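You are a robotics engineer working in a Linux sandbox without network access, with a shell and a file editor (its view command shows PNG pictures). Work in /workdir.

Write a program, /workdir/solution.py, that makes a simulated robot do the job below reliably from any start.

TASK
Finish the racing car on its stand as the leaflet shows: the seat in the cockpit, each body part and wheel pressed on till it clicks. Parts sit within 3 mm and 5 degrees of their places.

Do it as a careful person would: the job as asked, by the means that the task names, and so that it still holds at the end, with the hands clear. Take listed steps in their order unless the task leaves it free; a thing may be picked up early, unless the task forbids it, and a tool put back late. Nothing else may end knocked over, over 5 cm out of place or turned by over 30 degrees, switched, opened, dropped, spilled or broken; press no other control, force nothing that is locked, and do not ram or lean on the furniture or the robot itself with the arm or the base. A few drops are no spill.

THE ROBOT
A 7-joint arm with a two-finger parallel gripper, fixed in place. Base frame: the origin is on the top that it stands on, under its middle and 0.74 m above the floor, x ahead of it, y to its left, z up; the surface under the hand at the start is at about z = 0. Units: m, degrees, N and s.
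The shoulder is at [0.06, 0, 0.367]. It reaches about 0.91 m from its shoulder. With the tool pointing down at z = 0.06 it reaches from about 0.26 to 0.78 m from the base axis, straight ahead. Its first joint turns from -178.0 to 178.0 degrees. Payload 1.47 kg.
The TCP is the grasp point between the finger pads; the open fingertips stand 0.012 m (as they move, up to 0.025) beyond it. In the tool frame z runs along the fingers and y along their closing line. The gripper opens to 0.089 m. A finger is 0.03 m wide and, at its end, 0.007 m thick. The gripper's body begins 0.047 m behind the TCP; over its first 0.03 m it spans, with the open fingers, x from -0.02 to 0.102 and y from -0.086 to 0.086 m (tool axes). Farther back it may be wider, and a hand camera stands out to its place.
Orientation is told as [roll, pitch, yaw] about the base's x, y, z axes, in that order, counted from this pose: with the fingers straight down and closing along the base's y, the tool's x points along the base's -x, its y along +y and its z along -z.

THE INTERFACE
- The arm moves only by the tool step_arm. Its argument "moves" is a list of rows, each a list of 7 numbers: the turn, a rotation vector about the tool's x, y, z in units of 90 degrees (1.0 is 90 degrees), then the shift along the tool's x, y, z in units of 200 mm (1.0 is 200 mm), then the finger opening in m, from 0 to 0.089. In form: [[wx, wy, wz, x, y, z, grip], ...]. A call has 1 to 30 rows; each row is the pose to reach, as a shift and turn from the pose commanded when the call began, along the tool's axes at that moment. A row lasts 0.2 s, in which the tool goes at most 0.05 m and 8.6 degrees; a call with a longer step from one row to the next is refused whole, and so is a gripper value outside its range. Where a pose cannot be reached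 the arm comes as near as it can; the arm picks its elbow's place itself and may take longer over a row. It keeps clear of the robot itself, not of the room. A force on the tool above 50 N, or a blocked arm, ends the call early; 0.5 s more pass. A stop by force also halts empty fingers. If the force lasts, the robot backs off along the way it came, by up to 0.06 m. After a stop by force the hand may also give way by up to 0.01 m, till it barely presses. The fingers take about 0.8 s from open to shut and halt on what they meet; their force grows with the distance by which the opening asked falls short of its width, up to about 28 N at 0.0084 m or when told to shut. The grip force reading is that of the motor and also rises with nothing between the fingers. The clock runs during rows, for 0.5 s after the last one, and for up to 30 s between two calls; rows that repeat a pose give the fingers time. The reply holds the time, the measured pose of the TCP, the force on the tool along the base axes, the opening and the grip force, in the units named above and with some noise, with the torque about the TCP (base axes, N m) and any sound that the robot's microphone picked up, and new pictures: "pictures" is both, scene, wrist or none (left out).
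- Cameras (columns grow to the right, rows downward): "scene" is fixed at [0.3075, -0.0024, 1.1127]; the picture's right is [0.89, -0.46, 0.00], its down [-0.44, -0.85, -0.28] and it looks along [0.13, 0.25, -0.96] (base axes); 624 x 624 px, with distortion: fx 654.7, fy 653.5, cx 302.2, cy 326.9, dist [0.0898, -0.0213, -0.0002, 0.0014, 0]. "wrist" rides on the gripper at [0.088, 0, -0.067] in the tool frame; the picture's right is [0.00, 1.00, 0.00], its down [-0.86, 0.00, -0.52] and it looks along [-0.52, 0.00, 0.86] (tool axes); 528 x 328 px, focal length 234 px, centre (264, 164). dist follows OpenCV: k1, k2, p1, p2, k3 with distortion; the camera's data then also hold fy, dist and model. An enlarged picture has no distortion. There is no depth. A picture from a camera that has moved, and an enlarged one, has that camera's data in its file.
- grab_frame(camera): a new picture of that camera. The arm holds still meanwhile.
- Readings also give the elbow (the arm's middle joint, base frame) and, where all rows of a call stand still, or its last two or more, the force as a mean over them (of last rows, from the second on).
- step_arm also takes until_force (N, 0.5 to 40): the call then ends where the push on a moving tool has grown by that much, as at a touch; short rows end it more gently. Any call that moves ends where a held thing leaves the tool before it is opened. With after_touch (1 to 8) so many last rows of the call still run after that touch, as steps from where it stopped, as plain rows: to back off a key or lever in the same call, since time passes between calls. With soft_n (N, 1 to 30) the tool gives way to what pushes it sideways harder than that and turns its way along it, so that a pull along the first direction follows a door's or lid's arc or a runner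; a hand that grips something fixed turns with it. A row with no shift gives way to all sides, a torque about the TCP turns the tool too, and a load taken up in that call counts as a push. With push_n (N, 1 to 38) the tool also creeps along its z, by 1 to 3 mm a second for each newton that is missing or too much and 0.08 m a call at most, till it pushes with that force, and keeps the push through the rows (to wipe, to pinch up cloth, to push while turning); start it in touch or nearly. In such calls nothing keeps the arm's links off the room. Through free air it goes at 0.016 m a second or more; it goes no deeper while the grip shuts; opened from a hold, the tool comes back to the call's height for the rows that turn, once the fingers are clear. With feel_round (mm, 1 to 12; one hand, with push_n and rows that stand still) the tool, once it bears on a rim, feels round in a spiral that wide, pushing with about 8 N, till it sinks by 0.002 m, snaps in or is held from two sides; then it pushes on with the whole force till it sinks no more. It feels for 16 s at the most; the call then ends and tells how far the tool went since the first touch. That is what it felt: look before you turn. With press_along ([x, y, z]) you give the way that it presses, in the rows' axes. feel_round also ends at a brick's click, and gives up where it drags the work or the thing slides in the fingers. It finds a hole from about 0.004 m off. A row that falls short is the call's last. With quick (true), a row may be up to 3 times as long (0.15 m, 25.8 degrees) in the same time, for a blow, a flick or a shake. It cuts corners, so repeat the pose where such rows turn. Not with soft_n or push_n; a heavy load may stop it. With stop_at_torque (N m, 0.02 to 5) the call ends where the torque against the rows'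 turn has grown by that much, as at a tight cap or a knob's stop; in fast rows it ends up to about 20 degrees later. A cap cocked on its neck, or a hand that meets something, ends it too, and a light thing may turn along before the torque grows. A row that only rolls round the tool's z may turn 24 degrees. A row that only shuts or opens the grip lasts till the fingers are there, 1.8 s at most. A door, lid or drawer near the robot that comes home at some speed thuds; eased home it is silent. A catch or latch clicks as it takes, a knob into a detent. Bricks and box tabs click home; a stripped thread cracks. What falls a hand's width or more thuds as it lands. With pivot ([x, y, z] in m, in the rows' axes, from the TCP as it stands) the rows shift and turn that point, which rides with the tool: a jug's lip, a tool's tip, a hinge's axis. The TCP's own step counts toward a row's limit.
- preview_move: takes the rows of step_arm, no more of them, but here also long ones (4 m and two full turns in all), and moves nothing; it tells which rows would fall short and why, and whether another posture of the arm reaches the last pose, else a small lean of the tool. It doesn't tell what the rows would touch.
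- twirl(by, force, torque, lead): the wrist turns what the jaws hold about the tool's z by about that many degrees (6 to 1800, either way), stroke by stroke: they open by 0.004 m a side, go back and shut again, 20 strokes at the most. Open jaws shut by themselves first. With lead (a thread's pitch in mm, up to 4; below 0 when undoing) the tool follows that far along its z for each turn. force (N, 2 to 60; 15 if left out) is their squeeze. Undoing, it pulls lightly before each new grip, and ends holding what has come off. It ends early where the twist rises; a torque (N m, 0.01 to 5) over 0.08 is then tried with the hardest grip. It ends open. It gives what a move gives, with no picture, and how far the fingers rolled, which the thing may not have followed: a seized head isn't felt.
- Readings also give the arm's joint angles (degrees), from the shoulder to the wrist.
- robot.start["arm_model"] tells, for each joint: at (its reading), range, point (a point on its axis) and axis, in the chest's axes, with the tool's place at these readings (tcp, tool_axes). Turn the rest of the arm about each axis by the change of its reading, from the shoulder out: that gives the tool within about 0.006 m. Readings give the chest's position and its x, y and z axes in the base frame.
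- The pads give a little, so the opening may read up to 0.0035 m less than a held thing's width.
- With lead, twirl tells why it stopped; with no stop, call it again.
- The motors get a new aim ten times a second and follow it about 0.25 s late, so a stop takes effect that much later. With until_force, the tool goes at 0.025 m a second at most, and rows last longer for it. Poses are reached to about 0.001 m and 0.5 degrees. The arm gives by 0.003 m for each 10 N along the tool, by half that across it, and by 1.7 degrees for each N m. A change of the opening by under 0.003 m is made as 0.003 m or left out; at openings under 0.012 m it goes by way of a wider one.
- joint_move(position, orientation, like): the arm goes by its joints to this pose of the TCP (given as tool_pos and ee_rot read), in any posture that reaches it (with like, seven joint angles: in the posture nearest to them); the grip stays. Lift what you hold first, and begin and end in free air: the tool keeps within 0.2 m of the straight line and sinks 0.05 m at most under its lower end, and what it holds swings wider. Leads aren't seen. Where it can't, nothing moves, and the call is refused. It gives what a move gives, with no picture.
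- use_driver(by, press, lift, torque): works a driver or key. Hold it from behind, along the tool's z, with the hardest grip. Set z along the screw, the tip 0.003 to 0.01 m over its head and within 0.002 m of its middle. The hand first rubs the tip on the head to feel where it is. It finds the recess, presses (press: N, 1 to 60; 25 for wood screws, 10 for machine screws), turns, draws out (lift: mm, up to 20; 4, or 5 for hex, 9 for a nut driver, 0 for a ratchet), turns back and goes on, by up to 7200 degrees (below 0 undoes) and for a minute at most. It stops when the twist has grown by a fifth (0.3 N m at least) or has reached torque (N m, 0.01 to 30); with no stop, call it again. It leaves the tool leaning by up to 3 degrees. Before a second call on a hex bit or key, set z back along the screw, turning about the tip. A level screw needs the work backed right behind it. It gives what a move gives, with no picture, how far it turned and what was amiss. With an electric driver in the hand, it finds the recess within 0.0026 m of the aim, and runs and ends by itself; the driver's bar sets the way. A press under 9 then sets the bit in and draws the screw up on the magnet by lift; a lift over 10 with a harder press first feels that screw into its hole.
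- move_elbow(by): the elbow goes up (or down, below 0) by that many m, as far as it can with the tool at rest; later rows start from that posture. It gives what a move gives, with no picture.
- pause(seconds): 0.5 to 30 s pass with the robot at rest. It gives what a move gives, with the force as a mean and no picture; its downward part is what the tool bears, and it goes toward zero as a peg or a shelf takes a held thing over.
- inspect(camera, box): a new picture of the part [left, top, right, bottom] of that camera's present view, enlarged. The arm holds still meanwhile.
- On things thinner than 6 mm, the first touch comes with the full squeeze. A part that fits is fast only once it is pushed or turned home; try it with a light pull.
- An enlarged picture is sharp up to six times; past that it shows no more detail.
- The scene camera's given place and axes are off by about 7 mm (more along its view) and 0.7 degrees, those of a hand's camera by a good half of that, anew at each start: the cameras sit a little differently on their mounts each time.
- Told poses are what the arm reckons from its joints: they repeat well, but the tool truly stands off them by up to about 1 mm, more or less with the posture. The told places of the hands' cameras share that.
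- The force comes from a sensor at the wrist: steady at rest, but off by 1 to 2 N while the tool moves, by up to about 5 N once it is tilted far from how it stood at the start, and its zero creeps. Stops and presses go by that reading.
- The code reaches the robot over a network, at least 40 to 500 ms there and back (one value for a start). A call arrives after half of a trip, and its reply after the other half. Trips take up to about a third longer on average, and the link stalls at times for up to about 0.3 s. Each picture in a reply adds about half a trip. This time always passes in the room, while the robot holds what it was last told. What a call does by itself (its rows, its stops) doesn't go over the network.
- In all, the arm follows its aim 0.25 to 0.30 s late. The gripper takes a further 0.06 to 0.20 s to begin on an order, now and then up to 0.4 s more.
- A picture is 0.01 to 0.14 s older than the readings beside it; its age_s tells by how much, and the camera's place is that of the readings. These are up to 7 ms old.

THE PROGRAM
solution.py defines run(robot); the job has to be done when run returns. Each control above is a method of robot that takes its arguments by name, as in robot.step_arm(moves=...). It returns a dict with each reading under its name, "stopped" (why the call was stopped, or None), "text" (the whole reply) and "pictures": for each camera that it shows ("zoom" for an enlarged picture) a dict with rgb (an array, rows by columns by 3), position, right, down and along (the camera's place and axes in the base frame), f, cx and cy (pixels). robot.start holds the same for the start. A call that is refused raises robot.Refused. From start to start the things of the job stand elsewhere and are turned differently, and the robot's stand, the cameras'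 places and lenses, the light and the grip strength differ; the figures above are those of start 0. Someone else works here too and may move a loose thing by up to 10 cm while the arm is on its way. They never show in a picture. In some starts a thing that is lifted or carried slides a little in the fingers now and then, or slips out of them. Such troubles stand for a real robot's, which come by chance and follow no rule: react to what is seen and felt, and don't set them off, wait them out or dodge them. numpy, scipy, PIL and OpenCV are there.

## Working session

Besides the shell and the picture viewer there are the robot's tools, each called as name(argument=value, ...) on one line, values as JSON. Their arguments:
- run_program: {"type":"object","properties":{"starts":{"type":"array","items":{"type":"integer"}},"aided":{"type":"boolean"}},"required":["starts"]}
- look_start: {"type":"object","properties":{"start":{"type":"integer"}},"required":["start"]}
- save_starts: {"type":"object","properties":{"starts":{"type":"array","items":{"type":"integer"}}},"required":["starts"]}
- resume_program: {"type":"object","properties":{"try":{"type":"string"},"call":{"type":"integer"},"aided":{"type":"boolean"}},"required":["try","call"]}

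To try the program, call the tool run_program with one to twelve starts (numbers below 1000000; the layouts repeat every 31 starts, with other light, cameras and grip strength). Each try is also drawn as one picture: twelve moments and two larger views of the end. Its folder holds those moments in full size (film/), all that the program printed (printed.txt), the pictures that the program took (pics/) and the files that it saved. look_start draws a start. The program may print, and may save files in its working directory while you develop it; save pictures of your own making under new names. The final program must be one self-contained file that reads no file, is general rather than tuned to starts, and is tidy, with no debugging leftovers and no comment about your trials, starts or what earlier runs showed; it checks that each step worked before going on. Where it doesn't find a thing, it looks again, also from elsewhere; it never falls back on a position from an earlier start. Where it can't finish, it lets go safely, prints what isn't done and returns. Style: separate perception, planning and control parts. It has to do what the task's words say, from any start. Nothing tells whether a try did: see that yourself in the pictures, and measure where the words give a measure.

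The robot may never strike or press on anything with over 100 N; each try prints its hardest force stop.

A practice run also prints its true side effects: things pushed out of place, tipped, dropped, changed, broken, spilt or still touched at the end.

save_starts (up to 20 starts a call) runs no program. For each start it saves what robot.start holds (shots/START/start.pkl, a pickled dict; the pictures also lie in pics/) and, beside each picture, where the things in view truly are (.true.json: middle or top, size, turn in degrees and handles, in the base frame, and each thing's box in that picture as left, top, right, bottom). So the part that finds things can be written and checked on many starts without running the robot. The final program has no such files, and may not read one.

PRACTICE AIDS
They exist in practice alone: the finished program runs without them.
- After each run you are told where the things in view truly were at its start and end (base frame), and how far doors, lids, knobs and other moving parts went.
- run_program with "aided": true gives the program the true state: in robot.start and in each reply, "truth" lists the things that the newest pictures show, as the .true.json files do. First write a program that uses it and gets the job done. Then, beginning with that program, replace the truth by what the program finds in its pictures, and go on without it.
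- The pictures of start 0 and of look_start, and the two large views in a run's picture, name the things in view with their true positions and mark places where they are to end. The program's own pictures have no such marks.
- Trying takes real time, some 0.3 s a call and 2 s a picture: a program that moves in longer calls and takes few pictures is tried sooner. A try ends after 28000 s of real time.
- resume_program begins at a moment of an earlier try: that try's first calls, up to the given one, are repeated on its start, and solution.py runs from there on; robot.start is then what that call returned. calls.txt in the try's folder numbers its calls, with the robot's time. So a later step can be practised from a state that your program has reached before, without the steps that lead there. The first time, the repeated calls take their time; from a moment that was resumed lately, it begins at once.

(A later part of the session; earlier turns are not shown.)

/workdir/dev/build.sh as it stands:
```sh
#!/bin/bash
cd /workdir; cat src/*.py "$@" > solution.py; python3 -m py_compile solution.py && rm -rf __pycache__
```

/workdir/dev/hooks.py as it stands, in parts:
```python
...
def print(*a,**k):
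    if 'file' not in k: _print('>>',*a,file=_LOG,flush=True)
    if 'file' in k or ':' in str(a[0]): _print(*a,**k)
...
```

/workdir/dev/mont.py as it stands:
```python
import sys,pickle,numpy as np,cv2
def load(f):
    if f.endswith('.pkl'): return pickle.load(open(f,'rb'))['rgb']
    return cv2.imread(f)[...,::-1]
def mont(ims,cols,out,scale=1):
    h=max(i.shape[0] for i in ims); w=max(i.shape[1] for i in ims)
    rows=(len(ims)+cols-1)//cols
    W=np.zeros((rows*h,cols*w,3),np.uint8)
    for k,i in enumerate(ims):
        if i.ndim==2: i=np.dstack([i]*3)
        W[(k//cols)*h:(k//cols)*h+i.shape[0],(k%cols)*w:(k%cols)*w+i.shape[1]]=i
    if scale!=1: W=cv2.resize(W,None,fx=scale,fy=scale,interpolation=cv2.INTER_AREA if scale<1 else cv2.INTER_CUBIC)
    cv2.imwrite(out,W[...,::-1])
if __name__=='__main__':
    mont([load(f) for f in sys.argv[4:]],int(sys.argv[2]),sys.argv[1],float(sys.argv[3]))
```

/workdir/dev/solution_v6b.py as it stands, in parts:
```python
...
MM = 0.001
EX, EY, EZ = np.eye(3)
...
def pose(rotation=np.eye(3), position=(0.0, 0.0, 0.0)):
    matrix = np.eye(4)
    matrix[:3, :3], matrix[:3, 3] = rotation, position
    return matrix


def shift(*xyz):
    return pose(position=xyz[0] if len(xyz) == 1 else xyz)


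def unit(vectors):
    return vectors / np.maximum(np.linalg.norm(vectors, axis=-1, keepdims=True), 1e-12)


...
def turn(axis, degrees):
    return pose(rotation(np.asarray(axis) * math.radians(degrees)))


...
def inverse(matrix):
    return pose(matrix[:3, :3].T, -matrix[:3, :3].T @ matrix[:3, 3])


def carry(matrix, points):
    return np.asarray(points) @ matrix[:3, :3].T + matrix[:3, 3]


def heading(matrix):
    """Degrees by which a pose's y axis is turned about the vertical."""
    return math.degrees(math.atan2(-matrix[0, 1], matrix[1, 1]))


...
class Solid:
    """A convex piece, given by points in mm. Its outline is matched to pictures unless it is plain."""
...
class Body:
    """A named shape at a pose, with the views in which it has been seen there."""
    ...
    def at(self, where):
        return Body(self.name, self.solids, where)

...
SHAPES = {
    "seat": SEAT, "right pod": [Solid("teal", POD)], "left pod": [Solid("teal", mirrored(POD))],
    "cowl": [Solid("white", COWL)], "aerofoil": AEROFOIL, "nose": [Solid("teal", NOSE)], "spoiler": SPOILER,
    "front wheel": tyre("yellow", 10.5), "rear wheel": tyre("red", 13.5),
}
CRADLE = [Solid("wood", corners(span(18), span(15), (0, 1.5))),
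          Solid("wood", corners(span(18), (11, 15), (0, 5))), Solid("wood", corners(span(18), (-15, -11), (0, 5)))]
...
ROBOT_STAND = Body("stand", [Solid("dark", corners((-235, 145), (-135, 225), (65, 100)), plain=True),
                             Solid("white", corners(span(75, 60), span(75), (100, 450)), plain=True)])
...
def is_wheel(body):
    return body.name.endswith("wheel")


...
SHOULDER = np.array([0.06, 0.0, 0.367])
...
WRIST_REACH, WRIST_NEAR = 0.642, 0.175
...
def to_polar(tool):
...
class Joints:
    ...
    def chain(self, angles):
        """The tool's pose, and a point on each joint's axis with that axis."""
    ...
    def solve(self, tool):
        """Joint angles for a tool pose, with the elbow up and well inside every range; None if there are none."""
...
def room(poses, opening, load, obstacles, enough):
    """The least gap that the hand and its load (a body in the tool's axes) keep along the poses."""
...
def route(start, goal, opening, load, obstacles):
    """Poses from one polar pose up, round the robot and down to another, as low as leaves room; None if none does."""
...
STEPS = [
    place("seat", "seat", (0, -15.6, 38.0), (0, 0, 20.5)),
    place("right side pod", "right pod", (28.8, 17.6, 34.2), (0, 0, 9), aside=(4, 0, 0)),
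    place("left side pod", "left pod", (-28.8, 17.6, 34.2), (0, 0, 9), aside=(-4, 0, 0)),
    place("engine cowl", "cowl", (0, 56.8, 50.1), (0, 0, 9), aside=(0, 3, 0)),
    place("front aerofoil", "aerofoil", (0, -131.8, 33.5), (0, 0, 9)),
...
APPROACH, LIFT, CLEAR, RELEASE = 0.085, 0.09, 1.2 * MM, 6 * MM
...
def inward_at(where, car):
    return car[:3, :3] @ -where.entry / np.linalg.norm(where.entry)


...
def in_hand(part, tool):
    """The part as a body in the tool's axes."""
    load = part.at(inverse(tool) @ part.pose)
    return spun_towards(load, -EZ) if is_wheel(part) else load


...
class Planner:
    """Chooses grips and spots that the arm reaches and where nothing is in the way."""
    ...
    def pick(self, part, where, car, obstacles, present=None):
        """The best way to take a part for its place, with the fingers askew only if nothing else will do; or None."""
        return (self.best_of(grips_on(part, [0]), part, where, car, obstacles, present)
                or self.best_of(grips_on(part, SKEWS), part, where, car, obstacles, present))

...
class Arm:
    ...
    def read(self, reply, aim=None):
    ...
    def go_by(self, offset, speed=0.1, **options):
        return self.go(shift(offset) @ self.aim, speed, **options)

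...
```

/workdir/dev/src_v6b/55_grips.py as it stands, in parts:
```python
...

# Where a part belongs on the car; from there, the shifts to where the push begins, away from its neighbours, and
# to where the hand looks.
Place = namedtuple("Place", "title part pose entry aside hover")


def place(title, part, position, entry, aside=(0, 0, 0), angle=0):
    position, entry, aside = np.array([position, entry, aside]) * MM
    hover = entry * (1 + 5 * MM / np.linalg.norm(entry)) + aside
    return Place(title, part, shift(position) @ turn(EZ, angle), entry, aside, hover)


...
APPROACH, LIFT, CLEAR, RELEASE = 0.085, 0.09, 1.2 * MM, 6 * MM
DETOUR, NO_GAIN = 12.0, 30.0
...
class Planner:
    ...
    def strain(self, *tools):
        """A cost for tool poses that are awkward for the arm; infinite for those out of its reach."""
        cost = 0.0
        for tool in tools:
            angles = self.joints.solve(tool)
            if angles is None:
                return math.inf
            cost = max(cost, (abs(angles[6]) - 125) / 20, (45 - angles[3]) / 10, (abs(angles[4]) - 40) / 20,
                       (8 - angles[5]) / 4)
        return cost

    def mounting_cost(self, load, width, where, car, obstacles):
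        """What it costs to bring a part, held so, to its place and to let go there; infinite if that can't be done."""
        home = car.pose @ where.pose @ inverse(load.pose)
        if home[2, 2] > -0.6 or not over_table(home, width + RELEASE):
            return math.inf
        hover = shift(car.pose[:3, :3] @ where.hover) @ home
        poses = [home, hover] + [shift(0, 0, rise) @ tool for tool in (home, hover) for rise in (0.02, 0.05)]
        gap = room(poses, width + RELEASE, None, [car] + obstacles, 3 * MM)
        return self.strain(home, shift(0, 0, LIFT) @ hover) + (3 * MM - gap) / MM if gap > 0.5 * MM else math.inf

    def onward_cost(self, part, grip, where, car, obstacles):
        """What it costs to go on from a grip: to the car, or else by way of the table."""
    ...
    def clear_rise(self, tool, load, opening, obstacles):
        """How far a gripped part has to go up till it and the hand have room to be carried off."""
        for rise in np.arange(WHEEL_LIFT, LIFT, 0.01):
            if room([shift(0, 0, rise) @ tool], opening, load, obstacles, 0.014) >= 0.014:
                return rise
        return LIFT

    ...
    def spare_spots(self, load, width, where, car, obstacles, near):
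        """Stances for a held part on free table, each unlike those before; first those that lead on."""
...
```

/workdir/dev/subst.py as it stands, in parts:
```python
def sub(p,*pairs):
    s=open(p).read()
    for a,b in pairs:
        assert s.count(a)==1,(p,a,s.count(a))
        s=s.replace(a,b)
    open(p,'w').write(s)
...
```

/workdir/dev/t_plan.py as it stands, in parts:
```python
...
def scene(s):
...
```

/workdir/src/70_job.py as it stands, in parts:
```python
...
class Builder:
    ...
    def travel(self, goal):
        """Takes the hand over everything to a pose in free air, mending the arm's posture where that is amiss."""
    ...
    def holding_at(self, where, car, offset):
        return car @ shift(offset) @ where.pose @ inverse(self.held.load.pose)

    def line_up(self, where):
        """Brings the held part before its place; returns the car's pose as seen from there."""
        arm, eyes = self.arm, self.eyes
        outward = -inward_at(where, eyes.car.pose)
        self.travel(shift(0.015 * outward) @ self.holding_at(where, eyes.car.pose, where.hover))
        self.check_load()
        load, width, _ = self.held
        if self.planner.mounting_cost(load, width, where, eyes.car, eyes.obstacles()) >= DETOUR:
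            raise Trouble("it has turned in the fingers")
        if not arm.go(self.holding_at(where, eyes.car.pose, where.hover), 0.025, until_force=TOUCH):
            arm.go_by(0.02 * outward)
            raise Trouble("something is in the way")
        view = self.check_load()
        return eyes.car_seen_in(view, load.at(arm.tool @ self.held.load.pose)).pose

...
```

View /workdir/runs/061_start54/film.png

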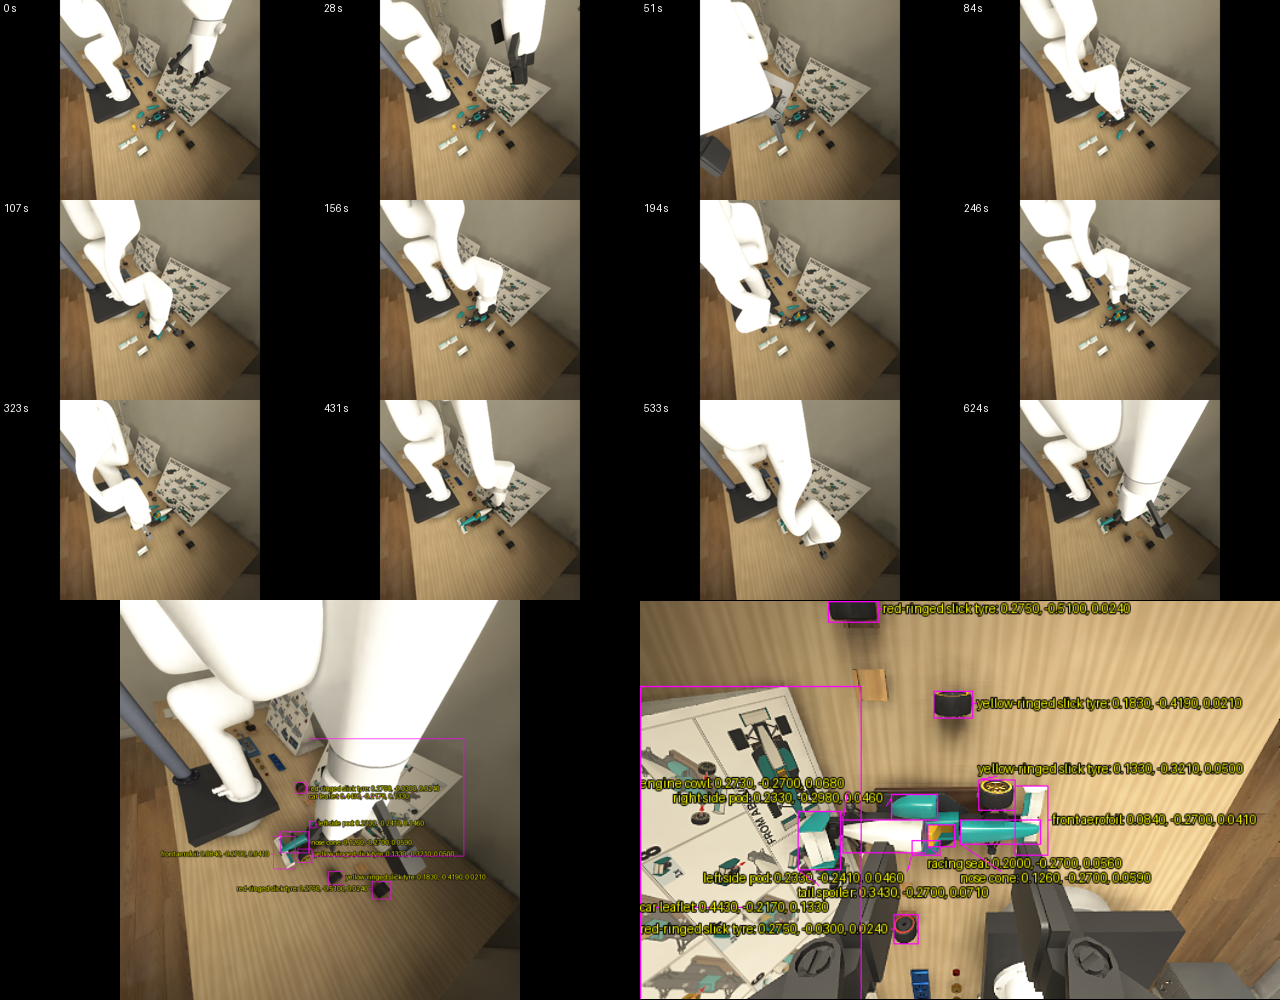

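```bash
cd /workdir; ls runs/061_start54 runs/061_start49; ls -d runs/*start23 runs/*start14 runs/*start45; head -5 runs/061_start54/calls.txt | cut -c1-250; tail -75 runs/061_start54/calls.txt | cut -c1-160; grep -n -i "force" runs/061_start49/calls.txt | grep -v until_force | head; cat dev/hooks.py
```

```text
runs/061_start49:
calls.txt
film
film.png
pics
printed.txt
solution.py

runs/061_start54:
calls.txt
film
film.png
pics
printed.txt
solution.py
runs/010_start23
runs/011_start14
runs/012_start14
runs/013_start14
runs/014_start14
runs/015_start14
runs/016_start14
runs/026_start23
runs/029_start14
runs/031_start23
runs/032_start23
runs/049_start14
runs/050_start14
runs/051_start23
runs/053_start23
runs/054_start23
runs/055_start23
runs/056_start45
runs/057_start14
runs/058_start14
1 6.1 s joint_move
2 6.2 s grab_frame
3 8.2 s preview_move
4 9.5 s step_arm
5 9.5 s grab_frame
380 537.7 s step_arm
381 537.7 s preview_move
382 539.2 s step_arm
383 539.3 s inspect
384 539.4 s grab_frame
385 539.9 s preview_move
386 541.7 s step_arm
387 541.7 s inspect
388 543.2 s step_arm
389 544.5 s step_arm
390 546.1 s step_arm
391 547.3 s step_arm
392 547.3 s inspect
393 549.1 s step_arm
394 550.1 s step_arm
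395 551.3 s step_arm
396 552.2 s step_arm
397 553.4 s step_arm
398 554.1 s preview_move
399 555.5 s step_arm
400 559.6 s step_arm
401 560.4 s step_arm
402 561.5 s step_arm
403 563.5 s step_arm
404 565.5 s step_arm
405 565.6 s preview_move
406 567.0 s step_arm
407 567.9 s step_arm
408 568.0 s inspect
409 568.1 s grab_frame
410 568.7 s preview_move
411 570.5 s step_arm
412 570.5 s inspect
413 572.0 s step_arm
414 573.3 s step_arm
415 574.7 s step_arm
416 575.9 s step_arm
417 575.9 s inspect
418 577.7 s step_arm
419 578.7 s step_arm
420 579.8 s step_arm
421 581.0 s step_arm
422 582.2 s step_arm
423 582.9 s preview_move
424 584.2 s step_arm
425 588.4 s step_arm
426 589.1 s step_arm
427 590.3 s step_arm
428 592.3 s step_arm
429 594.7 s step_arm
430 594.7 s preview_move
431 596.7 s step_arm
432 596.9 s inspect
433 597.0 s grab_frame
434 598.1 s preview_move
435 599.9 s step_arm
436 599.9 s inspect
437 601.4 s step_arm
438 602.8 s step_arm
439 604.2 s step_arm
440 605.3 s step_arm
441 605.4 s inspect
442 607.2 s step_arm
443 608.1 s step_arm
444 609.3 s step_arm
445 610.3 s step_arm
446 611.5 s step_arm
447 612.3 s preview_move
448 614.0 s step_arm
449 618.2 s step_arm
450 619.0 s step_arm
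451 620.4 s step_arm
452 622.3 s step_arm
453 622.4 s preview_move
454 624.1 s step_arm


# ---- development hooks
np.set_printoptions(precision=2,suppress=True,linewidth=200)
_B=[]; _N=[0]; _LOG=open('log.txt','w') if __name__!='lib' else None
def log(*a):
    print(*a,file=_LOG,flush=True)
def six(T): return np.r_[T[:3,3]*1000,np.degrees(rotation_vector(T))].round(2)
def _overlay(view,bodies,others,tag):
    im=view.rgb.astype(np.uint8).copy()
    for b in bodies:
        o=Outline(view,b.solids,inverse(view.camera)@b.pose,[(c.solids,inverse(view.camera)@c.pose) for c in list(bodies)+list(others)+[view.fingers] if c is not b],6)
        for p in o.pixels: cv2.circle(im,tuple(int(v*16) for v in p-0.5),12,(255,0,255),-1,8,4)
    _N[0]+=1; cv2.putText(im,f'{_N[0]} {tag}',(4,14),0,0.45,(0,0,255)); cv2.imwrite(f'o{_N[0]:03d}.jpg',im[...,::-1]); return _N[0]
import pickle
_DUMP=open('fits.pkl','wb')
def _plain(b): return (b.name,[(s.stuff,s.points.astype(np.float32),s.plain) for s in b.solids] if b.name not in SHAPES else None,b.pose)
def _dump(who,view,bodies,others,*rest):
    pickle.dump((who,_N[0]+1,cv2.imencode('.jpg',view.rgb.astype(np.uint8),[cv2.IMWRITE_JPEG_QUALITY,98,cv2.IMWRITE_JPEG_SAMPLING_FACTOR,cv2.IMWRITE_JPEG_SAMPLING_FACTOR_444])[1].tobytes(),view.f,view.centre,view.told,view.camera,[_plain(b) for b in bodies if b],[_plain(b) for b in list(others)+[view.fingers]],rest),_DUMP); _DUMP.flush()
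_fit=fit
def fit(body,views,others,spreads,reaches,frame=np.eye(4)):
    import sys
    b,s=_fit(body,views,others,spreads,reaches,frame); who=sys._getframe(1).f_code.co_name
    if who=='<genexpr>': return b,s
    if who=='fit_load':
        who='load_in'
        if spreads is SLID: return b,s
    if who in('refine','load_in','part_on_car'): _dump(who,views[0],[body,b],others,spreads,reaches,frame)
    if who not in('recognise','find_chassis'):
        h=pose(frame[:3,:3],body.middle); n=_overlay(views[0],[b],others,f'{who} {body.name} {s:.2f}') if who!='car_seen_in' else 0
        log(f'   fit#{n} {who} {body.name} sup {s:.2f} moved',six(inverse(h)@b.pose@inverse(body.pose)@h))
    return b,s
_rec=recognise
def recognise(views,spot,width,resting,known):
    view=views[0]; b,sp=_rec(views,spot,width,resting,known); _dump('recognise',view,[b],known,spot,width,[_plain(r) for r in resting]); n=_overlay(view,[b] if b else [],known,f'recognise {b and b.name}')
    log(f'   rec#{n}',spot.round(3).tolist(),b and (b.name,b.pose[:3,3].round(4).tolist(),round(heading(b.pose),1),round(float(b.pose[2,2]),2),round(float(sp),2))); return b,sp
def _wrap(cls,name,after):
    f=getattr(cls,name)
    def g(self,*a,**k):
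        try: r=f(self,*a,**k)
        except Trouble as t: log('  !',name,t); raise
        after(self,r,*a,**k); return r
    setattr(cls,name,g)
class _Count:
    def __init__(s,r): s._r=r; s.n=0; s.start=r.start; s.Refused=r.Refused; s.t=0
    def __getattr__(s,k):
        f=getattr(s._r,k)
        def g(**a):
            s.n+=1
            try: r=f(**a)
            except s.Refused as e: log('   refused',k,e); raise
            s.t=r.get('t',s.t); txt=s.txt=r['text']
            if k=='preview_move' and 'fall short' in txt: log('   preview',txt[:200])
            if r.get('stopped') or any(w in txt for w in('heard',)) or a.get('until_force',0)>8 or 'push_n' in a:
                log(f'   call {s.n} {k}',{q:v for q,v in a.items() if q!='moves'},(r.get('stopped') or '').replace('the force on the tool changed by as much as was asked','FORCE').split('; the commanded')[0],'|',' / '.join(l for l in txt.split('\n') if not l.startswith(('joint','elbow','chest','ee_rot','t:','tool_pos','stopped','moment','finger'))))
            return r
        return g
_wrap(Lookout,'calibrate',lambda s,r,v: log('calibrate',r,six(s.mount),six(s.car.pose)))
_wrap(Planner,'pick',lambda s,r,part,*a,**k: k.get('direct') is not None or log('  pick',part.name,r and (r.grip.key[4:],round(r.opening,4),r.draw.round(3).tolist(),r.grip.firm)))
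_wrap(Builder,'travel',lambda s,r,g: log(f'  travel -> {to_polar(g)} j {s.arm.joints.round().tolist()} call {_B[0].n}'))
_wrap(Builder,'finish',lambda s,r,w: log(f'== {w.title} {r} call {_B[0].n} t {_B[0].t}'))
_wrap(Lookout,'part_on_car',lambda s,r,w: log('  on car',r[1],r[0] and six(inverse(s.car.pose@w.pose)@r[0].pose)))
_wrap(Lookout,'refine',lambda s,r,p: log('  refine',p.name,r and six(r.pose)))
_wrap(Builder,'get_bearings',lambda s,r: log('leaflet centre',six(s.eyes.leaflet.pose@shift(0,0.0965,0))))
_wrap(Lookout,'load_in',lambda s,r,v,l: r is l or log('  slid',r and six(r.pose@inverse(l.pose)),r and _overlay(v,[r.at(v.tool@r.pose)],s.known(),'slid')))
_wrap(Arm,'raise_elbow',lambda s,r: log('  elbow',s.joints.round().tolist(),six(inverse(s.aim)@s.tool),_B[0].txt.split('\n')[0][:100]))
_wrap(Arm,'push',lambda s,r,d,f,*a: log('  push',f,r,(s.tool[:3,3]*1000).round(1)))
_wrap(Arm,'feel',lambda s,r,d,f: log('  feel',f,(s.tool[:3,3]*1000).round(1)))
_wrap(Arm,'swing',lambda s,r,g,a: log('  swing',r,s.joints.round().tolist()))
_wrap(Builder,'set_down',lambda s,r: log('  set down'))
_wrap(Builder,'search',lambda s,r: log('  searched; missing',s.eyes.missing()))
_wrap(Lookout,'is_gone',lambda s,r,b,v: r and log('  forgot',b.name,_overlay(v,[b],[],'forgot')))
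_fr=facing_right
def facing_right(wheel,view):
    r=_fr(wheel,view); eye = carry(inverse(wheel.pose), view.camera[:3, 3])
    hub = wheel.solids[-1].points * [np.sign(eye[0]), 1, 1]
    pixels = view.project(carry(wheel.pose, [hub * [1, k, k] for k in np.linspace(0.3, 0.9, 7)]))
    _, redness, blueness = np.moveaxis(view.sample(view.tints, pixels), -1, 0)
    log(f'   facing eye {eye[0]/np.linalg.norm(eye):.2f} gold {(redness - blueness > 0.2).mean():.2f} flipped',r is not wheel); return r

_wrap(Arm,'follow',lambda s,r,poses,**k: r or s.stopped or log('  ~ follow short',six(inverse(poses[-1])@s.tool),_B[0].txt.replace('\n',' / ')))
_print=print
def print(*a,**k):
    if 'file' not in k: _print('>>',*a,file=_LOG,flush=True)
    if 'file' in k or ':' in str(a[0]): _print(*a,**k)
_run=run
def run(robot):
    _B.append(_Count(robot)); _run(_B[0])
_wrap(Arm,'wipe',lambda s,r,o,f: log('  wipe',(o*1000).round(1),f,six(s.tool)))
```

```bash
cd /workdir; cat dev/t_plan.py; cat dev/lib.py | head -20; cat dev/layouts.py | head -30; ls shots | tr '\n' ' '; grep -n "left front wheel" -B22 runs/055_start23/log.txt | grep -E "pick|travel|==" | tail -12 | cut -c1-170
```

```text
from lib import *
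from layouts import things
def scene(s):
    T=things(s); ty=[t for t in T if 'tyre' in t['name']]; c=np.mean([t['centre'][:2] for t in ty],0); ref=shift(*c,0)@turn(EZ,ty[0]['yaw'])@shift(0,-0.06,0)
    loose=[]; leaf=Body('leaflet',LEAFLET,ref@shift(0,0.16,0))
    for t in T:
        P=shift(*t['centre'][:2],0.0225 if 'tyre' in t['name'] else 0)@turn(EZ,t['yaw'])
        if 'tyre' in t['name'] and (inverse(ref)@P)[0,3]<0: P=P@turn(EZ,180)
        if t['name'] in NAMES: loose.append(Body(NAMES[t['name']],SHAPES[NAMES[t['name']]],P))
        if t['name']=='car leaflet': leaf=Body('leaflet',LEAFLET,P@shift(0,-0.0965,0))
    return Body('chassis',CHASSIS,ref),leaf,loose
if __name__=='__main__':
  for s in map(int,sys.argv[1:]) if len(sys.argv)>1 else range(31):
    st=pickle.load(open(f'../shots/{s}/start.pkl','rb')); P=Planner(st); car,leaf,loose=scene(s); out=[]; cradles=[Body('cradle',CRADLE,shift(*b.middle[:2],0)@turn(EZ,heading(b.pose))) for b in loose if is_wheel(b)]; t0=time.time()
    for w in STEPS:
        c=[b for b in loose if b.name==w.part and (not is_wheel(b) or ((inverse(car.pose)@b.pose)[0,3]>0)==(w.pose[0,3]>0))]
        if c:
            b=c[0]; loose.remove(b); obs=loose+[leaf,ROBOT_STAND]+cradles; k=P.pick(b,w,car,obs)
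            if k is None: o=P.first_to_take(b,w,car,obs); o=None if o is b else o; out.append(f'{w.title}: '+(f'BLOCKER {o.name} {P.pick(o,[q for q in STEPS if q.part==o.name][0],car,[q for q in obs if q is not o]+[b]) is not None}' if o else 'NONE'))
            else:
                note=''
                if k.grip.key[4]!=0 or k.grip.key[6:]!=(0,0,0,0): note+=str(k.grip.key[4:]).replace(' ','')
                if k.draw.any(): note+=f' draw{np.linalg.norm(k.draw)*1000:.0f}'
                b=b.at(k.grip.swivel@b.pose)
                if P.onward_cost(b,k.grip,w,car,obs)>=DETOUR: note+=' stage' if next(P.spare_spots(in_hand(b,k.grip.tool),k.grip.width,w,car,obs,b.middle),None) is not None else ' NOSPOT'
                if note: out.append(f'{w.title.split()[-1] if "wheel" not in w.title else w.title}:{note}')
        car=Body('chassis',car.solids+[Solid(x.stuff,carry(w.pose,x.points)/MM,x.plain) for x in SHAPES[w.part]],car.pose)
    print(s,'; '.join(out),f'[{time.time()-t0:.1f}s]',flush=True)
import glob,pickle,sys,os,time,json,numpy as np,cv2
np.set_printoptions(precision=3,suppress=True,linewidth=200)
for f in sorted(glob.glob('/workdir/src/*.py')):
    exec(compile(open(f).read(),f,'exec'))
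from mont import mont
NAMES={'racing seat':'seat','right side pod':'right pod','left side pod':'left pod','engine cowl':'cowl','front aerofoil':'aerofoil','nose cone':'nose','tail spoiler':'spoiler','yellow-ringed slick tyre':'front wheel','red-ringed slick tyre':'rear wheel'}
def overlay(view,bodies,scale=1,others=()):
    im=cv2.resize(view.rgb.astype(np.uint8),None,fx=scale,fy=scale,interpolation=cv2.INTER_CUBIC)
    for b in bodies:
        if b.name in('hand','stand'):
            for ring,_ in silhouettes(view,b): cv2.polylines(im,[(ring*scale).clip(-3000,3000).astype(np.int32)],True,(0,255,0),1)
            continue
        o=Outline(view,b.solids,inverse(view.camera)@b.pose,[(c.solids,inverse(view.camera)@c.pose) for c in list(bodies)+list(others) if c is not b],4)
        for p in o.pixels: cv2.circle(im,tuple(int(v*16) for v in p*scale*1.0-0.5),12,(255,0,255),-1,8,4)
    return im
def load_pic(f):
    d=json.load(open(f[:-4]+'.json')); d['rgb']=cv2.imread(f)[...,::-1].copy(); return d
import pickle,json,numpy as np,cv2
def things(s):
    T={}
    for c in ('scene','wrist'):
        for t in json.load(open(f'/workdir/shots/{s}/pics/000_{c}.true.json'))['things']:
            T[(t['name'],tuple(t['centre']))]=t
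    return list(T.values())
if __name__=='__main__':
    tiles=[]
    for s in range(31):
        T=things(s); im=np.full((330,330,3),255,np.uint8)
        ty=[t for t in T if 'tyre' in t['name']]; c=np.mean([t['centre'][:2] for t in ty],0); a=np.radians(ty[0]['yaw'])
        Rw=np.array([[np.cos(a),np.sin(a)],[-np.sin(a),np.cos(a)]])
        def px(p):
            q=Rw@(np.array(p[:2])-c); return (int(165+q[0]*380),int(95-q[1]*380))
        out=[]
        for t in T:
            r=np.hypot(t['centre'][0]-0.06,t['centre'][1])
            if (r>0.69 or r<0.24) and 'leaf' not in t['name']: out.append(f"{t['name'].split()[-2][:5]}{t['name'].split()[-1][:4]} {r:.3f}")
            y=np.radians(t['yaw']); R=np.array([[np.cos(y),-np.sin(y)],[np.sin(y),np.cos(y)]]); sx,sy=t['size'][:2]
            if 'tyre' in t['name']: sx,sy=t['size'][2],t['size'][0]
            P=[px(np.array(t['centre'][:2])+R@np.array([i*sx/2,j*sy/2])) for i,j in((1,1),(1,-1),(-1,-1),(-1,1))]
            col={'seat':(0,160,255),'cowl':(150,150,150),'tyre':(0,0,0),'pod':(160,160,0),'cone':(0,160,0),'aerofoil':(255,0,255),'spoiler':(0,0,255)}.get(t['name'].split()[-1],(255,0,0))
            cv2.polylines(im,[np.array(P)],True,col,1)
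        cv2.circle(im,px([0.06,0]),4,(0,0,0),-1); cv2.circle(im,px([0.06,0]),int(0.716*380),(200,200,200),1); cv2.circle(im,px([0.06,0]),int(0.2*380),(200,200,200),1)
        cv2.line(im,(165,95-int(0.085*380)),(165,95+int(0.2*380)),(0,0,0),3)
        cv2.putText(im,str(s),(5,20),0,0.6,(0,0,0)); cv2.rectangle(im,(0,0),(329,329),(0,0,0)); tiles.append(im[...,::-1])
        print(s,np.round(c,3),ty[0]['yaw'],out)
    from mont import mont
    mont(tiles,7,'/workdir/v/a.png',0.8)
0 1 10 11 12 13 14 15 16 17 18 19 2 20 21 22 23 24 25 26 27 28 29 3 30 4 5 6 7 8 9 
```

save_starts(starts=[54])

```text
shots/54: start.pkl, pics/000_scene.true.json, pics/000_wrist.true.json
```

View /workdir/runs/061_start49/film.png

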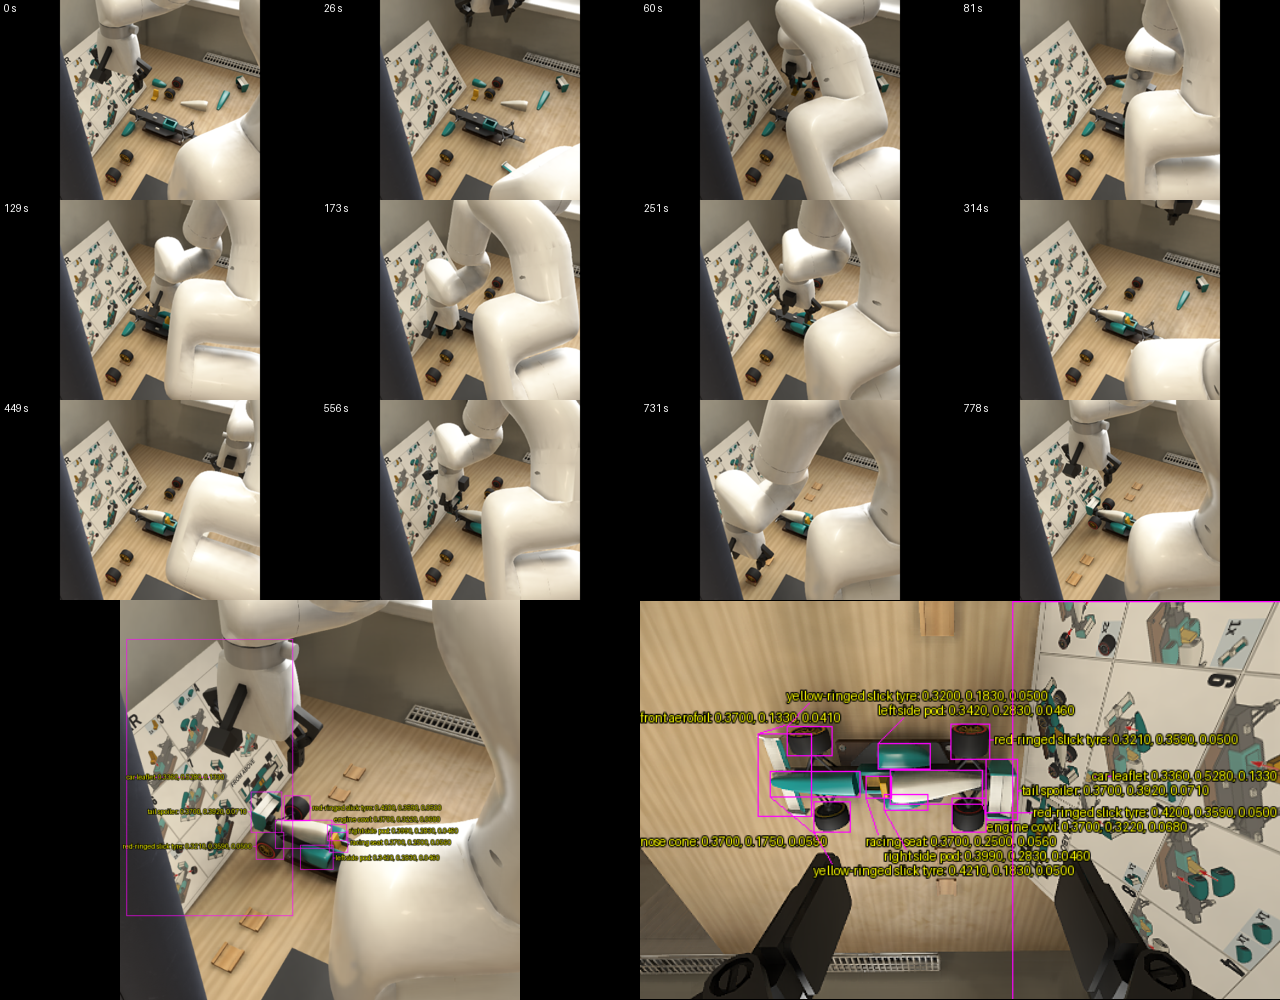

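```bash
cd /workdir/dev; cat > t_54.py <<'P'
from t_plan import *
for s in (23,54):
    st=pickle.load(open(f'../shots/{s}/start.pkl','rb')); P=Planner(st); car,leaf,loose=scene(s)
    print(s,car.pose[:3,3],P.joints.limits.tolist())
    cradles=[Body('cradle',CRADLE,shift(*b.middle[:2],0)@turn(EZ,heading(b.pose))) for b in loose if is_wheel(b)]
    for w in STEPS[:8]:
        car=Body('chassis',car.solids+[Solid(x.stuff,carry(w.pose,x.points)/MM,x.plain) for x in SHAPES[w.part]],car.pose)
    w=STEPS[8]; b=[b for b in loose if b.name==w.part and ((inverse(car.pose)@b.pose)[0,3]<0)][0]
    obs=[leaf,ROBOT_STAND]+cradles
    k=P.pick(b,w,car,obs); print(k.grip.key)
    load=in_hand(b,k.grip.tool)
    home=car.pose@w.pose@inverse(load.pose); out=-inward_at(w,car.pose)
    for d in (0,0.02,0.035):
        t=shift(d*out)@home; a=P.joints.solve(t)
        global WRIST_NEAR
        import lib
        old=lib.WRIST_NEAR; lib.WRIST_NEAR=0; a2=P.joints.solve(t); lib.WRIST_NEAR=old
        print(d,to_polar(t),a, a2, None if a2 is None else np.hypot(*(P.joints.chain(a2)[1][4]-SHOULDER)[:2]))
P
sed -i '/global WRIST_NEAR/d' t_54.py; timeout 200 python3 t_54.py; cd ..; grep -v -E "^[0-9]+ [0-9.]+ s [a-z_]+$" runs/061_start49/calls.txt | head; cat runs/061_start49/printed.txt
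```

```text
23 [ 0.215 -0.27   0.   ] [[-175.0, 175.0], [-116.0, 118.0], [-175.0, 175.0], [-3.0, 181.0], [-175.0, 175.0], [-95.0, 178.0], [-175.0, 175.0]]
('front wheel', np.float64(0.28), np.float64(-0.11), np.float64(0.02), 0, 1, -12, 0, -3, 0)
0 [-71.504   0.228   0.066 198.496   3.807  11.38 ] [-71.092   6.202  -0.808 166.599  11.718  18.992   6.637] [-71.092   6.202  -0.808 166.599  11.718  18.992   6.637] 0.20369643717062527
0.02 [-69.764   0.209   0.066 200.236   4.151  11.259] [-68.491   4.095  -1.35  170.131  14.061  17.558   6.324] [-68.491   4.095  -1.35  170.131  14.061  17.558   6.324] 0.1848993743718437
0.035 [-68.24    0.195   0.066 201.76    4.449  11.145] None [-66.      2.505  -1.978 172.726  16.193  16.543   6.03 ] 0.17101234522019143
54 [ 0.215 -0.27   0.   ] [[-175.0, 175.0], [-116.0, 118.0], [-175.0, 175.0], [-3.0, 181.0], [-175.0, 175.0], [-95.0, 178.0], [-175.0, 175.0]]
('front wheel', np.float64(0.28), np.float64(-0.11), np.float64(0.02), 0, 1, -12, 0, -3, 0)
0 [-71.504   0.228   0.066 198.496   3.807  11.38 ] [-71.065   6.174  -0.802 166.568  11.679  19.047   6.691] [-71.065   6.174  -0.802 166.568  11.679  19.047   6.691] 0.20373713717586578
0.02 [-69.764   0.209   0.066 200.236   4.151  11.259] [-68.468   4.061  -1.346 170.102  14.005  17.616   6.389] [-68.468   4.061  -1.346 170.102  14.005  17.616   6.389] 0.18493273596969323
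0.035 [-68.24    0.195   0.066 201.76    4.449  11.145] None [-65.983   2.467  -1.977 172.699  16.117  16.603   6.108] 0.17103706295976545
front aerofoil: it slipped out of the fingers
tail spoiler: it has shifted in the fingers
Done: the car is finished
```

```bash
cd /workdir; python3 - <<'P'
exec(open('dev/subst.py').read())
sub('src/55_grips.py',
("""# Where a part belongs on the car; from there, the shifts to where the push begins, away from its neighbours, and
# to where the hand looks.
Place = namedtuple("Place", "title part pose entry aside hover")
""","""# Where a part belongs on the car; from there, the shifts to where the push begins, away from its neighbours, to
# where the hand looks, and to where it first arrives.
Place = namedtuple("Place", "title part pose entry aside hover arrival")
"""),
("""    hover = entry * (1 + 5 * MM / np.linalg.norm(entry)) + aside
    return Place(title, part, shift(position) @ turn(EZ, angle), entry, aside, hover)
""","""    hover, arrival = (entry + aside + farther * MM * unit(entry) for farther in (5, 20))
    return Place(title, part, shift(position) @ turn(EZ, angle), entry, aside, hover, arrival)
"""),
("""            cost = max(cost, (abs(angles[6]) - 125) / 20, (45 - angles[3]) / 10, (abs(angles[4]) - 40) / 20,
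                       (8 - angles[5]) / 4)
""","""            cost = max(cost, (45 - angles[3]) / 10, (angles[3] - 167) / 2, (abs(angles[4]) - 40) / 20,
                       (8 - angles[5]) / 4, (abs(angles[6]) - 125) / 20)
"""),
("""        hover = shift(car.pose[:3, :3] @ where.hover) @ home
""","""        hover, arrival = (shift(car.pose[:3, :3] @ offset) @ home for offset in (where.hover, where.arrival))
"""),
("""        return self.strain(home, shift(0, 0, LIFT) @ hover) + (3 * MM - gap) / MM if gap > 0.5 * MM else math.inf
""","""        if gap < 0.5 * MM:
            return math.inf
        return self.strain(home, arrival, shift(0, 0, LIFT) @ hover) + (3 * MM - gap) / MM
"""))
sub('src/70_job.py',
("""        outward = -inward_at(where, eyes.car.pose)
        self.travel(shift(0.015 * outward) @ self.holding_at(where, eyes.car.pose, where.hover))
""","""        self.travel(self.holding_at(where, eyes.car.pose, where.arrival))
"""),
("""            arm.go_by(0.02 * outward)
""","""            arm.go_by(-0.02 * inward_at(where, eyes.car.pose))
"""))
P
cd dev; cat > t_margin.py <<'P'
from t_plan import *
rng=np.random.default_rng(int(sys.argv[1])); N=12
for s in map(int,sys.argv[2:]):
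    st=pickle.load(open(f'../shots/{s}/start.pkl','rb')); P=Planner(st); car,leaf,loose=scene(s); out=[]; t0=time.time()
    cradles=[Body('cradle',CRADLE,shift(*b.middle[:2],0)@turn(EZ,heading(b.pose))) for b in loose if is_wheel(b)]
    for w in STEPS:
        c=[b for b in loose if b.name==w.part and (not is_wheel(b) or ((inverse(car.pose)@b.pose)[0,3]>0)==(w.pose[0,3]>0))]
        staged=False
        if c: b=c[0]; loose.remove(b)
        obs=loose+[leaf,ROBOT_STAND]+cradles
        k=P.pick(b,w,car,obs) if c else None
        if c and k is None: out.append(w.title+' nopick')
        if k is not None:
            g=b.at(k.grip.swivel@b.pose)
            if P.onward_cost(g,k.grip,w,car,obs)>=DETOUR:
                sp=next(P.spare_spots(in_hand(g,k.grip.tool),k.grip.width,w,car,obs,b.middle),None)
                if sp is None: out.append(w.title+' NOSPOT'); k=None
                else: b=sp.rest; k=P.pick(b,w,car,obs); g=b; staged=True
        if k is not None:
            tool=k.grip.tool; load0=in_hand(g,tool); bad=Counter()
            above=tool@shift(0,0,-APPROACH)
            for n in range(N):
                load=load0.at(shift(rng.uniform(-2.5,2.5)*MM,rng.uniform(-.7,.7)*MM,rng.uniform(-.7,.7)*MM)@turn(EZ,rng.uniform(-1.5,1.5))@turn(EY,rng.uniform(-1,1))@load0.pose)
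                cr=car.at(car.pose@shift(*rng.uniform(-1.5,1.5,2)*MM,0)@turn(EZ,rng.uniform(-.4,.4)))
                if P.mounting_cost(load,k.grip.width,w,cr,obs)>=DETOUR: bad['cost']+=1; continue
                goal=cr.pose@shift(w.arrival)@w.pose@inverse(load.pose)
                if P.joints.solve(goal) is None: bad['reach']+=1; continue
                if n<3:
                    t=shift(k.draw)@tool; t=shift(0,0,P.clear_rise(t,load,k.grip.width,[cr]+obs))@t
                    r=route(to_polar(t),to_polar(goal),k.grip.width,load,[cr]+obs)
                    if r is None: bad['route']+=1
                    elif any(P.joints.solve(p) is None for p in r[::2]): bad['onway']+=1
            if bad: out.append(f'{w.title}{"*" if staged else ""}{k.grip.key[4:]} {dict(bad)}')
        car=Body('chassis',car.solids+[Solid(x.stuff,carry(w.pose,x.points)/MM,x.plain) for x in SHAPES[w.part]],car.pose)
    print(s,'; '.join(out),f'[{time.time()-t0:.0f}s]',flush=True)
P
timeout 100 python3 t_54.py; (OMP_NUM_THREADS=1 timeout 450 python3 t_margin.py 0 $(seq 0 2 30) > /tmp/m0.txt 2>&1 &  OMP_NUM_THREADS=1 timeout 450 python3 t_margin.py 1 $(seq 1 2 30) > /tmp/m1.txt 2>&1; wait); sort -n /tmp/m0.txt /tmp/m1.txt
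```

```text
23 [ 0.215 -0.27   0.   ] [[-175.0, 175.0], [-116.0, 118.0], [-175.0, 175.0], [-3.0, 181.0], [-175.0, 175.0], [-95.0, 178.0], [-175.0, 175.0]]
('front wheel', np.float64(0.28), np.float64(-0.11), np.float64(0.02), 0, 1, -24, 0, -9, 0)
0 [-71.329   0.226   0.068 198.671   7.683  22.737] [-72.564  11.421  -2.314 157.051  11.345  35.342   4.447] [-72.564  11.421  -2.314 157.051  11.345  35.342   4.447] 0.25390661955473853
0.02 [-69.557   0.207   0.068 200.443   8.383  22.488] [-70.867   9.297  -2.689 160.755  12.724  33.751   4.332] [-70.867   9.297  -2.689 160.755  12.724  33.751   4.332] 0.2346933620043553
0.035 [-68.002   0.193   0.068 201.998   8.99   22.253] [-69.378   7.707  -3.034 163.488  13.923  32.599   4.233] [-69.378   7.707  -3.034 163.488  13.923  32.599   4.233] 0.22038108198116074
54 [ 0.215 -0.27   0.   ] [[-175.0, 175.0], [-116.0, 118.0], [-175.0, 175.0], [-3.0, 181.0], [-175.0, 175.0], [-95.0, 178.0], [-175.0, 175.0]]
('front wheel', np.float64(0.28), np.float64(-0.11), np.float64(0.02), 0, 1, -24, 0, -9, 0)
0 [-71.329   0.226   0.068 198.671   7.683  22.737] [-72.537  11.408  -2.304 157.014  11.332  35.387   4.482] [-72.537  11.408  -2.304 157.014  11.332  35.387   4.482] 0.2539607698493559
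0.02 [-69.557   0.207   0.068 200.443   8.383  22.488] [-70.839   9.281  -2.68  160.719  12.707  33.798   4.37 ] [-70.839   9.281  -2.68  160.719  12.707  33.798   4.37 ] 0.23474505821650246
0.035 [-68.002   0.193   0.068 201.998   8.99   22.253] [-69.351   7.689  -3.025 163.453  13.903  32.647   4.274] [-69.351   7.689  -3.025 163.453  13.903  32.647   4.274] 0.22043036452082182
0 front aerofoil(0, -1, 0, 0, 0, 0) {'cost': 1}; left rear wheel(0, 1, 0, 0, 3, 0) {'cost': 3} [5s]
1 front aerofoil(0, -1, 0, 0, 0, 0) {'cost': 1} [4s]
2 front aerofoil(0, 1, 0, 0, 0, 0) {'cost': 1} [4s]
3 engine cowl(0, 1, -24, 0, 0, 0) {'onway': 3} [5s]
4  [4s]
5 front aerofoil(0, -1, 0, 0, 0, 0) {'cost': 1} [5s]
6  [4s]
7  [5s]
8  [4s]
9  [4s]
10 right side pod*(0, -1, 0, 0, 0, 0) {'cost': 1} [5s]
11  [5s]
12 left side pod(0, -1, 0, 0, 0, 0) {'cost': 1}; left rear wheel(0, 1, 0, 0, 3, 0) {'cost': 1} [5s]
13  [10s]
14 engine cowl(0, -1, -12, 0, 0, 0) {'cost': 4} [4s]
15 left side pod(0, -1, 0, 0, 0, 0) {'cost': 1} [4s]
16 front aerofoil(0, -1, 0, 0, 0, 0) {'cost': 1} [4s]
17  [5s]
18 right side pod*(0, -1, 0, 0, 0, 0) {'cost': 1} [4s]
19 right side pod nopick [4s]
20  [4s]
21  [4s]
22 right side pod(0, -1, 0, 0, 0, 0) {'cost': 1} [5s]
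23  [7s]
24 front aerofoil(0, -1, 0, 0, 0, 0) {'cost': 1} [4s]
25 right rear wheel(0, -1, 0, 0, -3, 0) {'cost': 1} [3s]
26 right side pod(0, 1, 0, 0, 0, 0) {'cost': 1} [4s]
27 right side pod(0, -1, 0, 0, 0, 0) {'cost': 1}; left side pod*(0, -1, 0, 0, 0, 0) {'cost': 2}; engine cowl(0, -1, -12, 0, 0, 0) {'cost': 1} [4s]
28  [5s]
29  [5s]
30 left side pod(0, 1, 0, 0, 0, 0) {'cost': 1}; engine cowl(0, -1, -24, 0, 0, 0) {'onway': 3}; left rear wheel(0, 1, 0, 0, 3, 0) {'cost': 1} [4s]
```

```bash
cd /workdir/dev; cat > t_bind.py <<'P'
from t_plan import *
for s,title in ((0,'left rear wheel'),(14,'engine cowl'),(0,'front aerofoil'),(26,'right side pod'),(25,'right rear wheel')):
    st=pickle.load(open(f'../shots/{s}/start.pkl','rb')); P=Planner(st); car,leaf,loose=scene(s)
    cradles=[Body('cradle',CRADLE,shift(*b.middle[:2],0)@turn(EZ,heading(b.pose))) for b in loose if is_wheel(b)]
    for w in STEPS:
        c=[b for b in loose if b.name==w.part and (not is_wheel(b) or ((inverse(car.pose)@b.pose)[0,3]>0)==(w.pose[0,3]>0))]
        if c: b=c[0]; loose.remove(b)
        obs=loose+[leaf,ROBOT_STAND]+cradles
        if w.title==title:
            k=P.pick(b,w,car,obs); load0=in_hand(b,k.grip.tool); print(s,title,k.grip.key[4:])
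            for d in ((0,0,0),(-2.5,0,0),(2.5,0,0),(0,.7,0),(0,-.7,0),(0,0,.7),(0,0,-.7)):
                load=load0.at(shift(np.array(d)*MM)@load0.pose); home=car.pose@w.pose@inverse(load.pose); hover=shift(car.pose[:3,:3]@w.hover)@home
                poses=[home,hover]+[shift(0,0,r)@t for t in (home,hover) for r in (.02,.05)]
                print('  ',d,[(o.name,round(room(poses,k.grip.width+RELEASE,None,[o],0.01)/MM,1)) for o in [car]+obs if room(poses,k.grip.width+RELEASE,None,[o],0.01)<0.01],round(P.mounting_cost(load,k.grip.width,w,car,obs),2))
            break
        car=Body('chassis',car.solids+[Solid(x.stuff,carry(w.pose,x.points)/MM,x.plain) for x in SHAPES[w.part]],car.pose)
P
timeout 200 python3 t_bind.py; cd ..; dev/build.sh dev/hooks.py
```

```text
0 left rear wheel (0, 1, 0, 0, 3, 0)
   (0, 0, 0) [('chassis', np.float64(3.2))] 0.0
   (-2.5, 0, 0) [('chassis', np.float64(0.7))] 2.35
   (2.5, 0, 0) [('chassis', np.float64(5.7))] 0.0
   (0, 0.7, 0) [('chassis', np.float64(3.2))] 0.0
   (0, -0.7, 0) [('chassis', np.float64(3.2))] 0.0
   (0, 0, 0.7) [('chassis', np.float64(3.2))] 0.0
   (0, 0, -0.7) [('chassis', np.float64(3.2))] 0.0
14 engine cowl (0, -1, -12, 0, 0, 0)
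   (0, 0, 0) [('chassis', np.float64(1.5))] 1.46
   (-2.5, 0, 0) [('chassis', np.float64(0.3))] inf
   (2.5, 0, 0) [('chassis', np.float64(2.7))] 0.26
   (0, 0.7, 0) [('chassis', np.float64(1.5))] 1.46
   (0, -0.7, 0) [('chassis', np.float64(1.5))] 1.46
   (0, 0, 0.7) [('chassis', np.float64(2.2))] 0.84
   (0, 0, -0.7) [('chassis', np.float64(0.9))] 2.07
0 front aerofoil (0, -1, 0, 0, 0, 0)
   (0, 0, 0) [('chassis', np.float64(1.4))] 1.56
   (-2.5, 0, 0) [('chassis', np.float64(1.4))] 1.56
   (2.5, 0, 0) [('chassis', np.float64(1.4))] 1.56
   (0, 0.7, 0) [('chassis', np.float64(0.9))] 2.08
   (0, -0.7, 0) [('chassis', np.float64(2.0))] 1.03
   (0, 0, 0.7) [('chassis', np.float64(1.9))] 1.1
   (0, 0, -0.7) [('chassis', np.float64(1.0))] 2.02
26 right side pod (0, 1, 0, 0, 0, 0)
   (0, 0, 0) [('chassis', np.float64(3.8))] 1.14
   (-2.5, 0, 0) [('chassis', np.float64(1.3))] 2.83
   (2.5, 0, 0) [('chassis', np.float64(4.2))] 1.15
   (0, 0.7, 0) [('chassis', np.float64(3.8))] 1.14
   (0, -0.7, 0) [('chassis', np.float64(3.8))] 1.14
   (0, 0, 0.7) [('chassis', np.float64(3.8))] 1.14
   (0, 0, -0.7) [('chassis', np.float64(3.5))] 1.14
25 right rear wheel (0, -1, 0, 0, -3, 0)
   (0, 0, 0) [('chassis', np.float64(3.1))] 0.0
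   (-2.5, 0, 0) [('chassis', np.float64(5.6))] 0.0
   (2.5, 0, 0) [('chassis', np.float64(0.6))] 2.35
   (0, 0.7, 0) [('chassis', np.float64(3.1))] 0.0
   (0, -0.7, 0) [('chassis', np.float64(3.1))] 0.0
   (0, 0, 0.7) [('chassis', np.float64(3.1))] 0.0
   (0, 0, -0.7) [('chassis', np.float64(3.1))] 0.0
```

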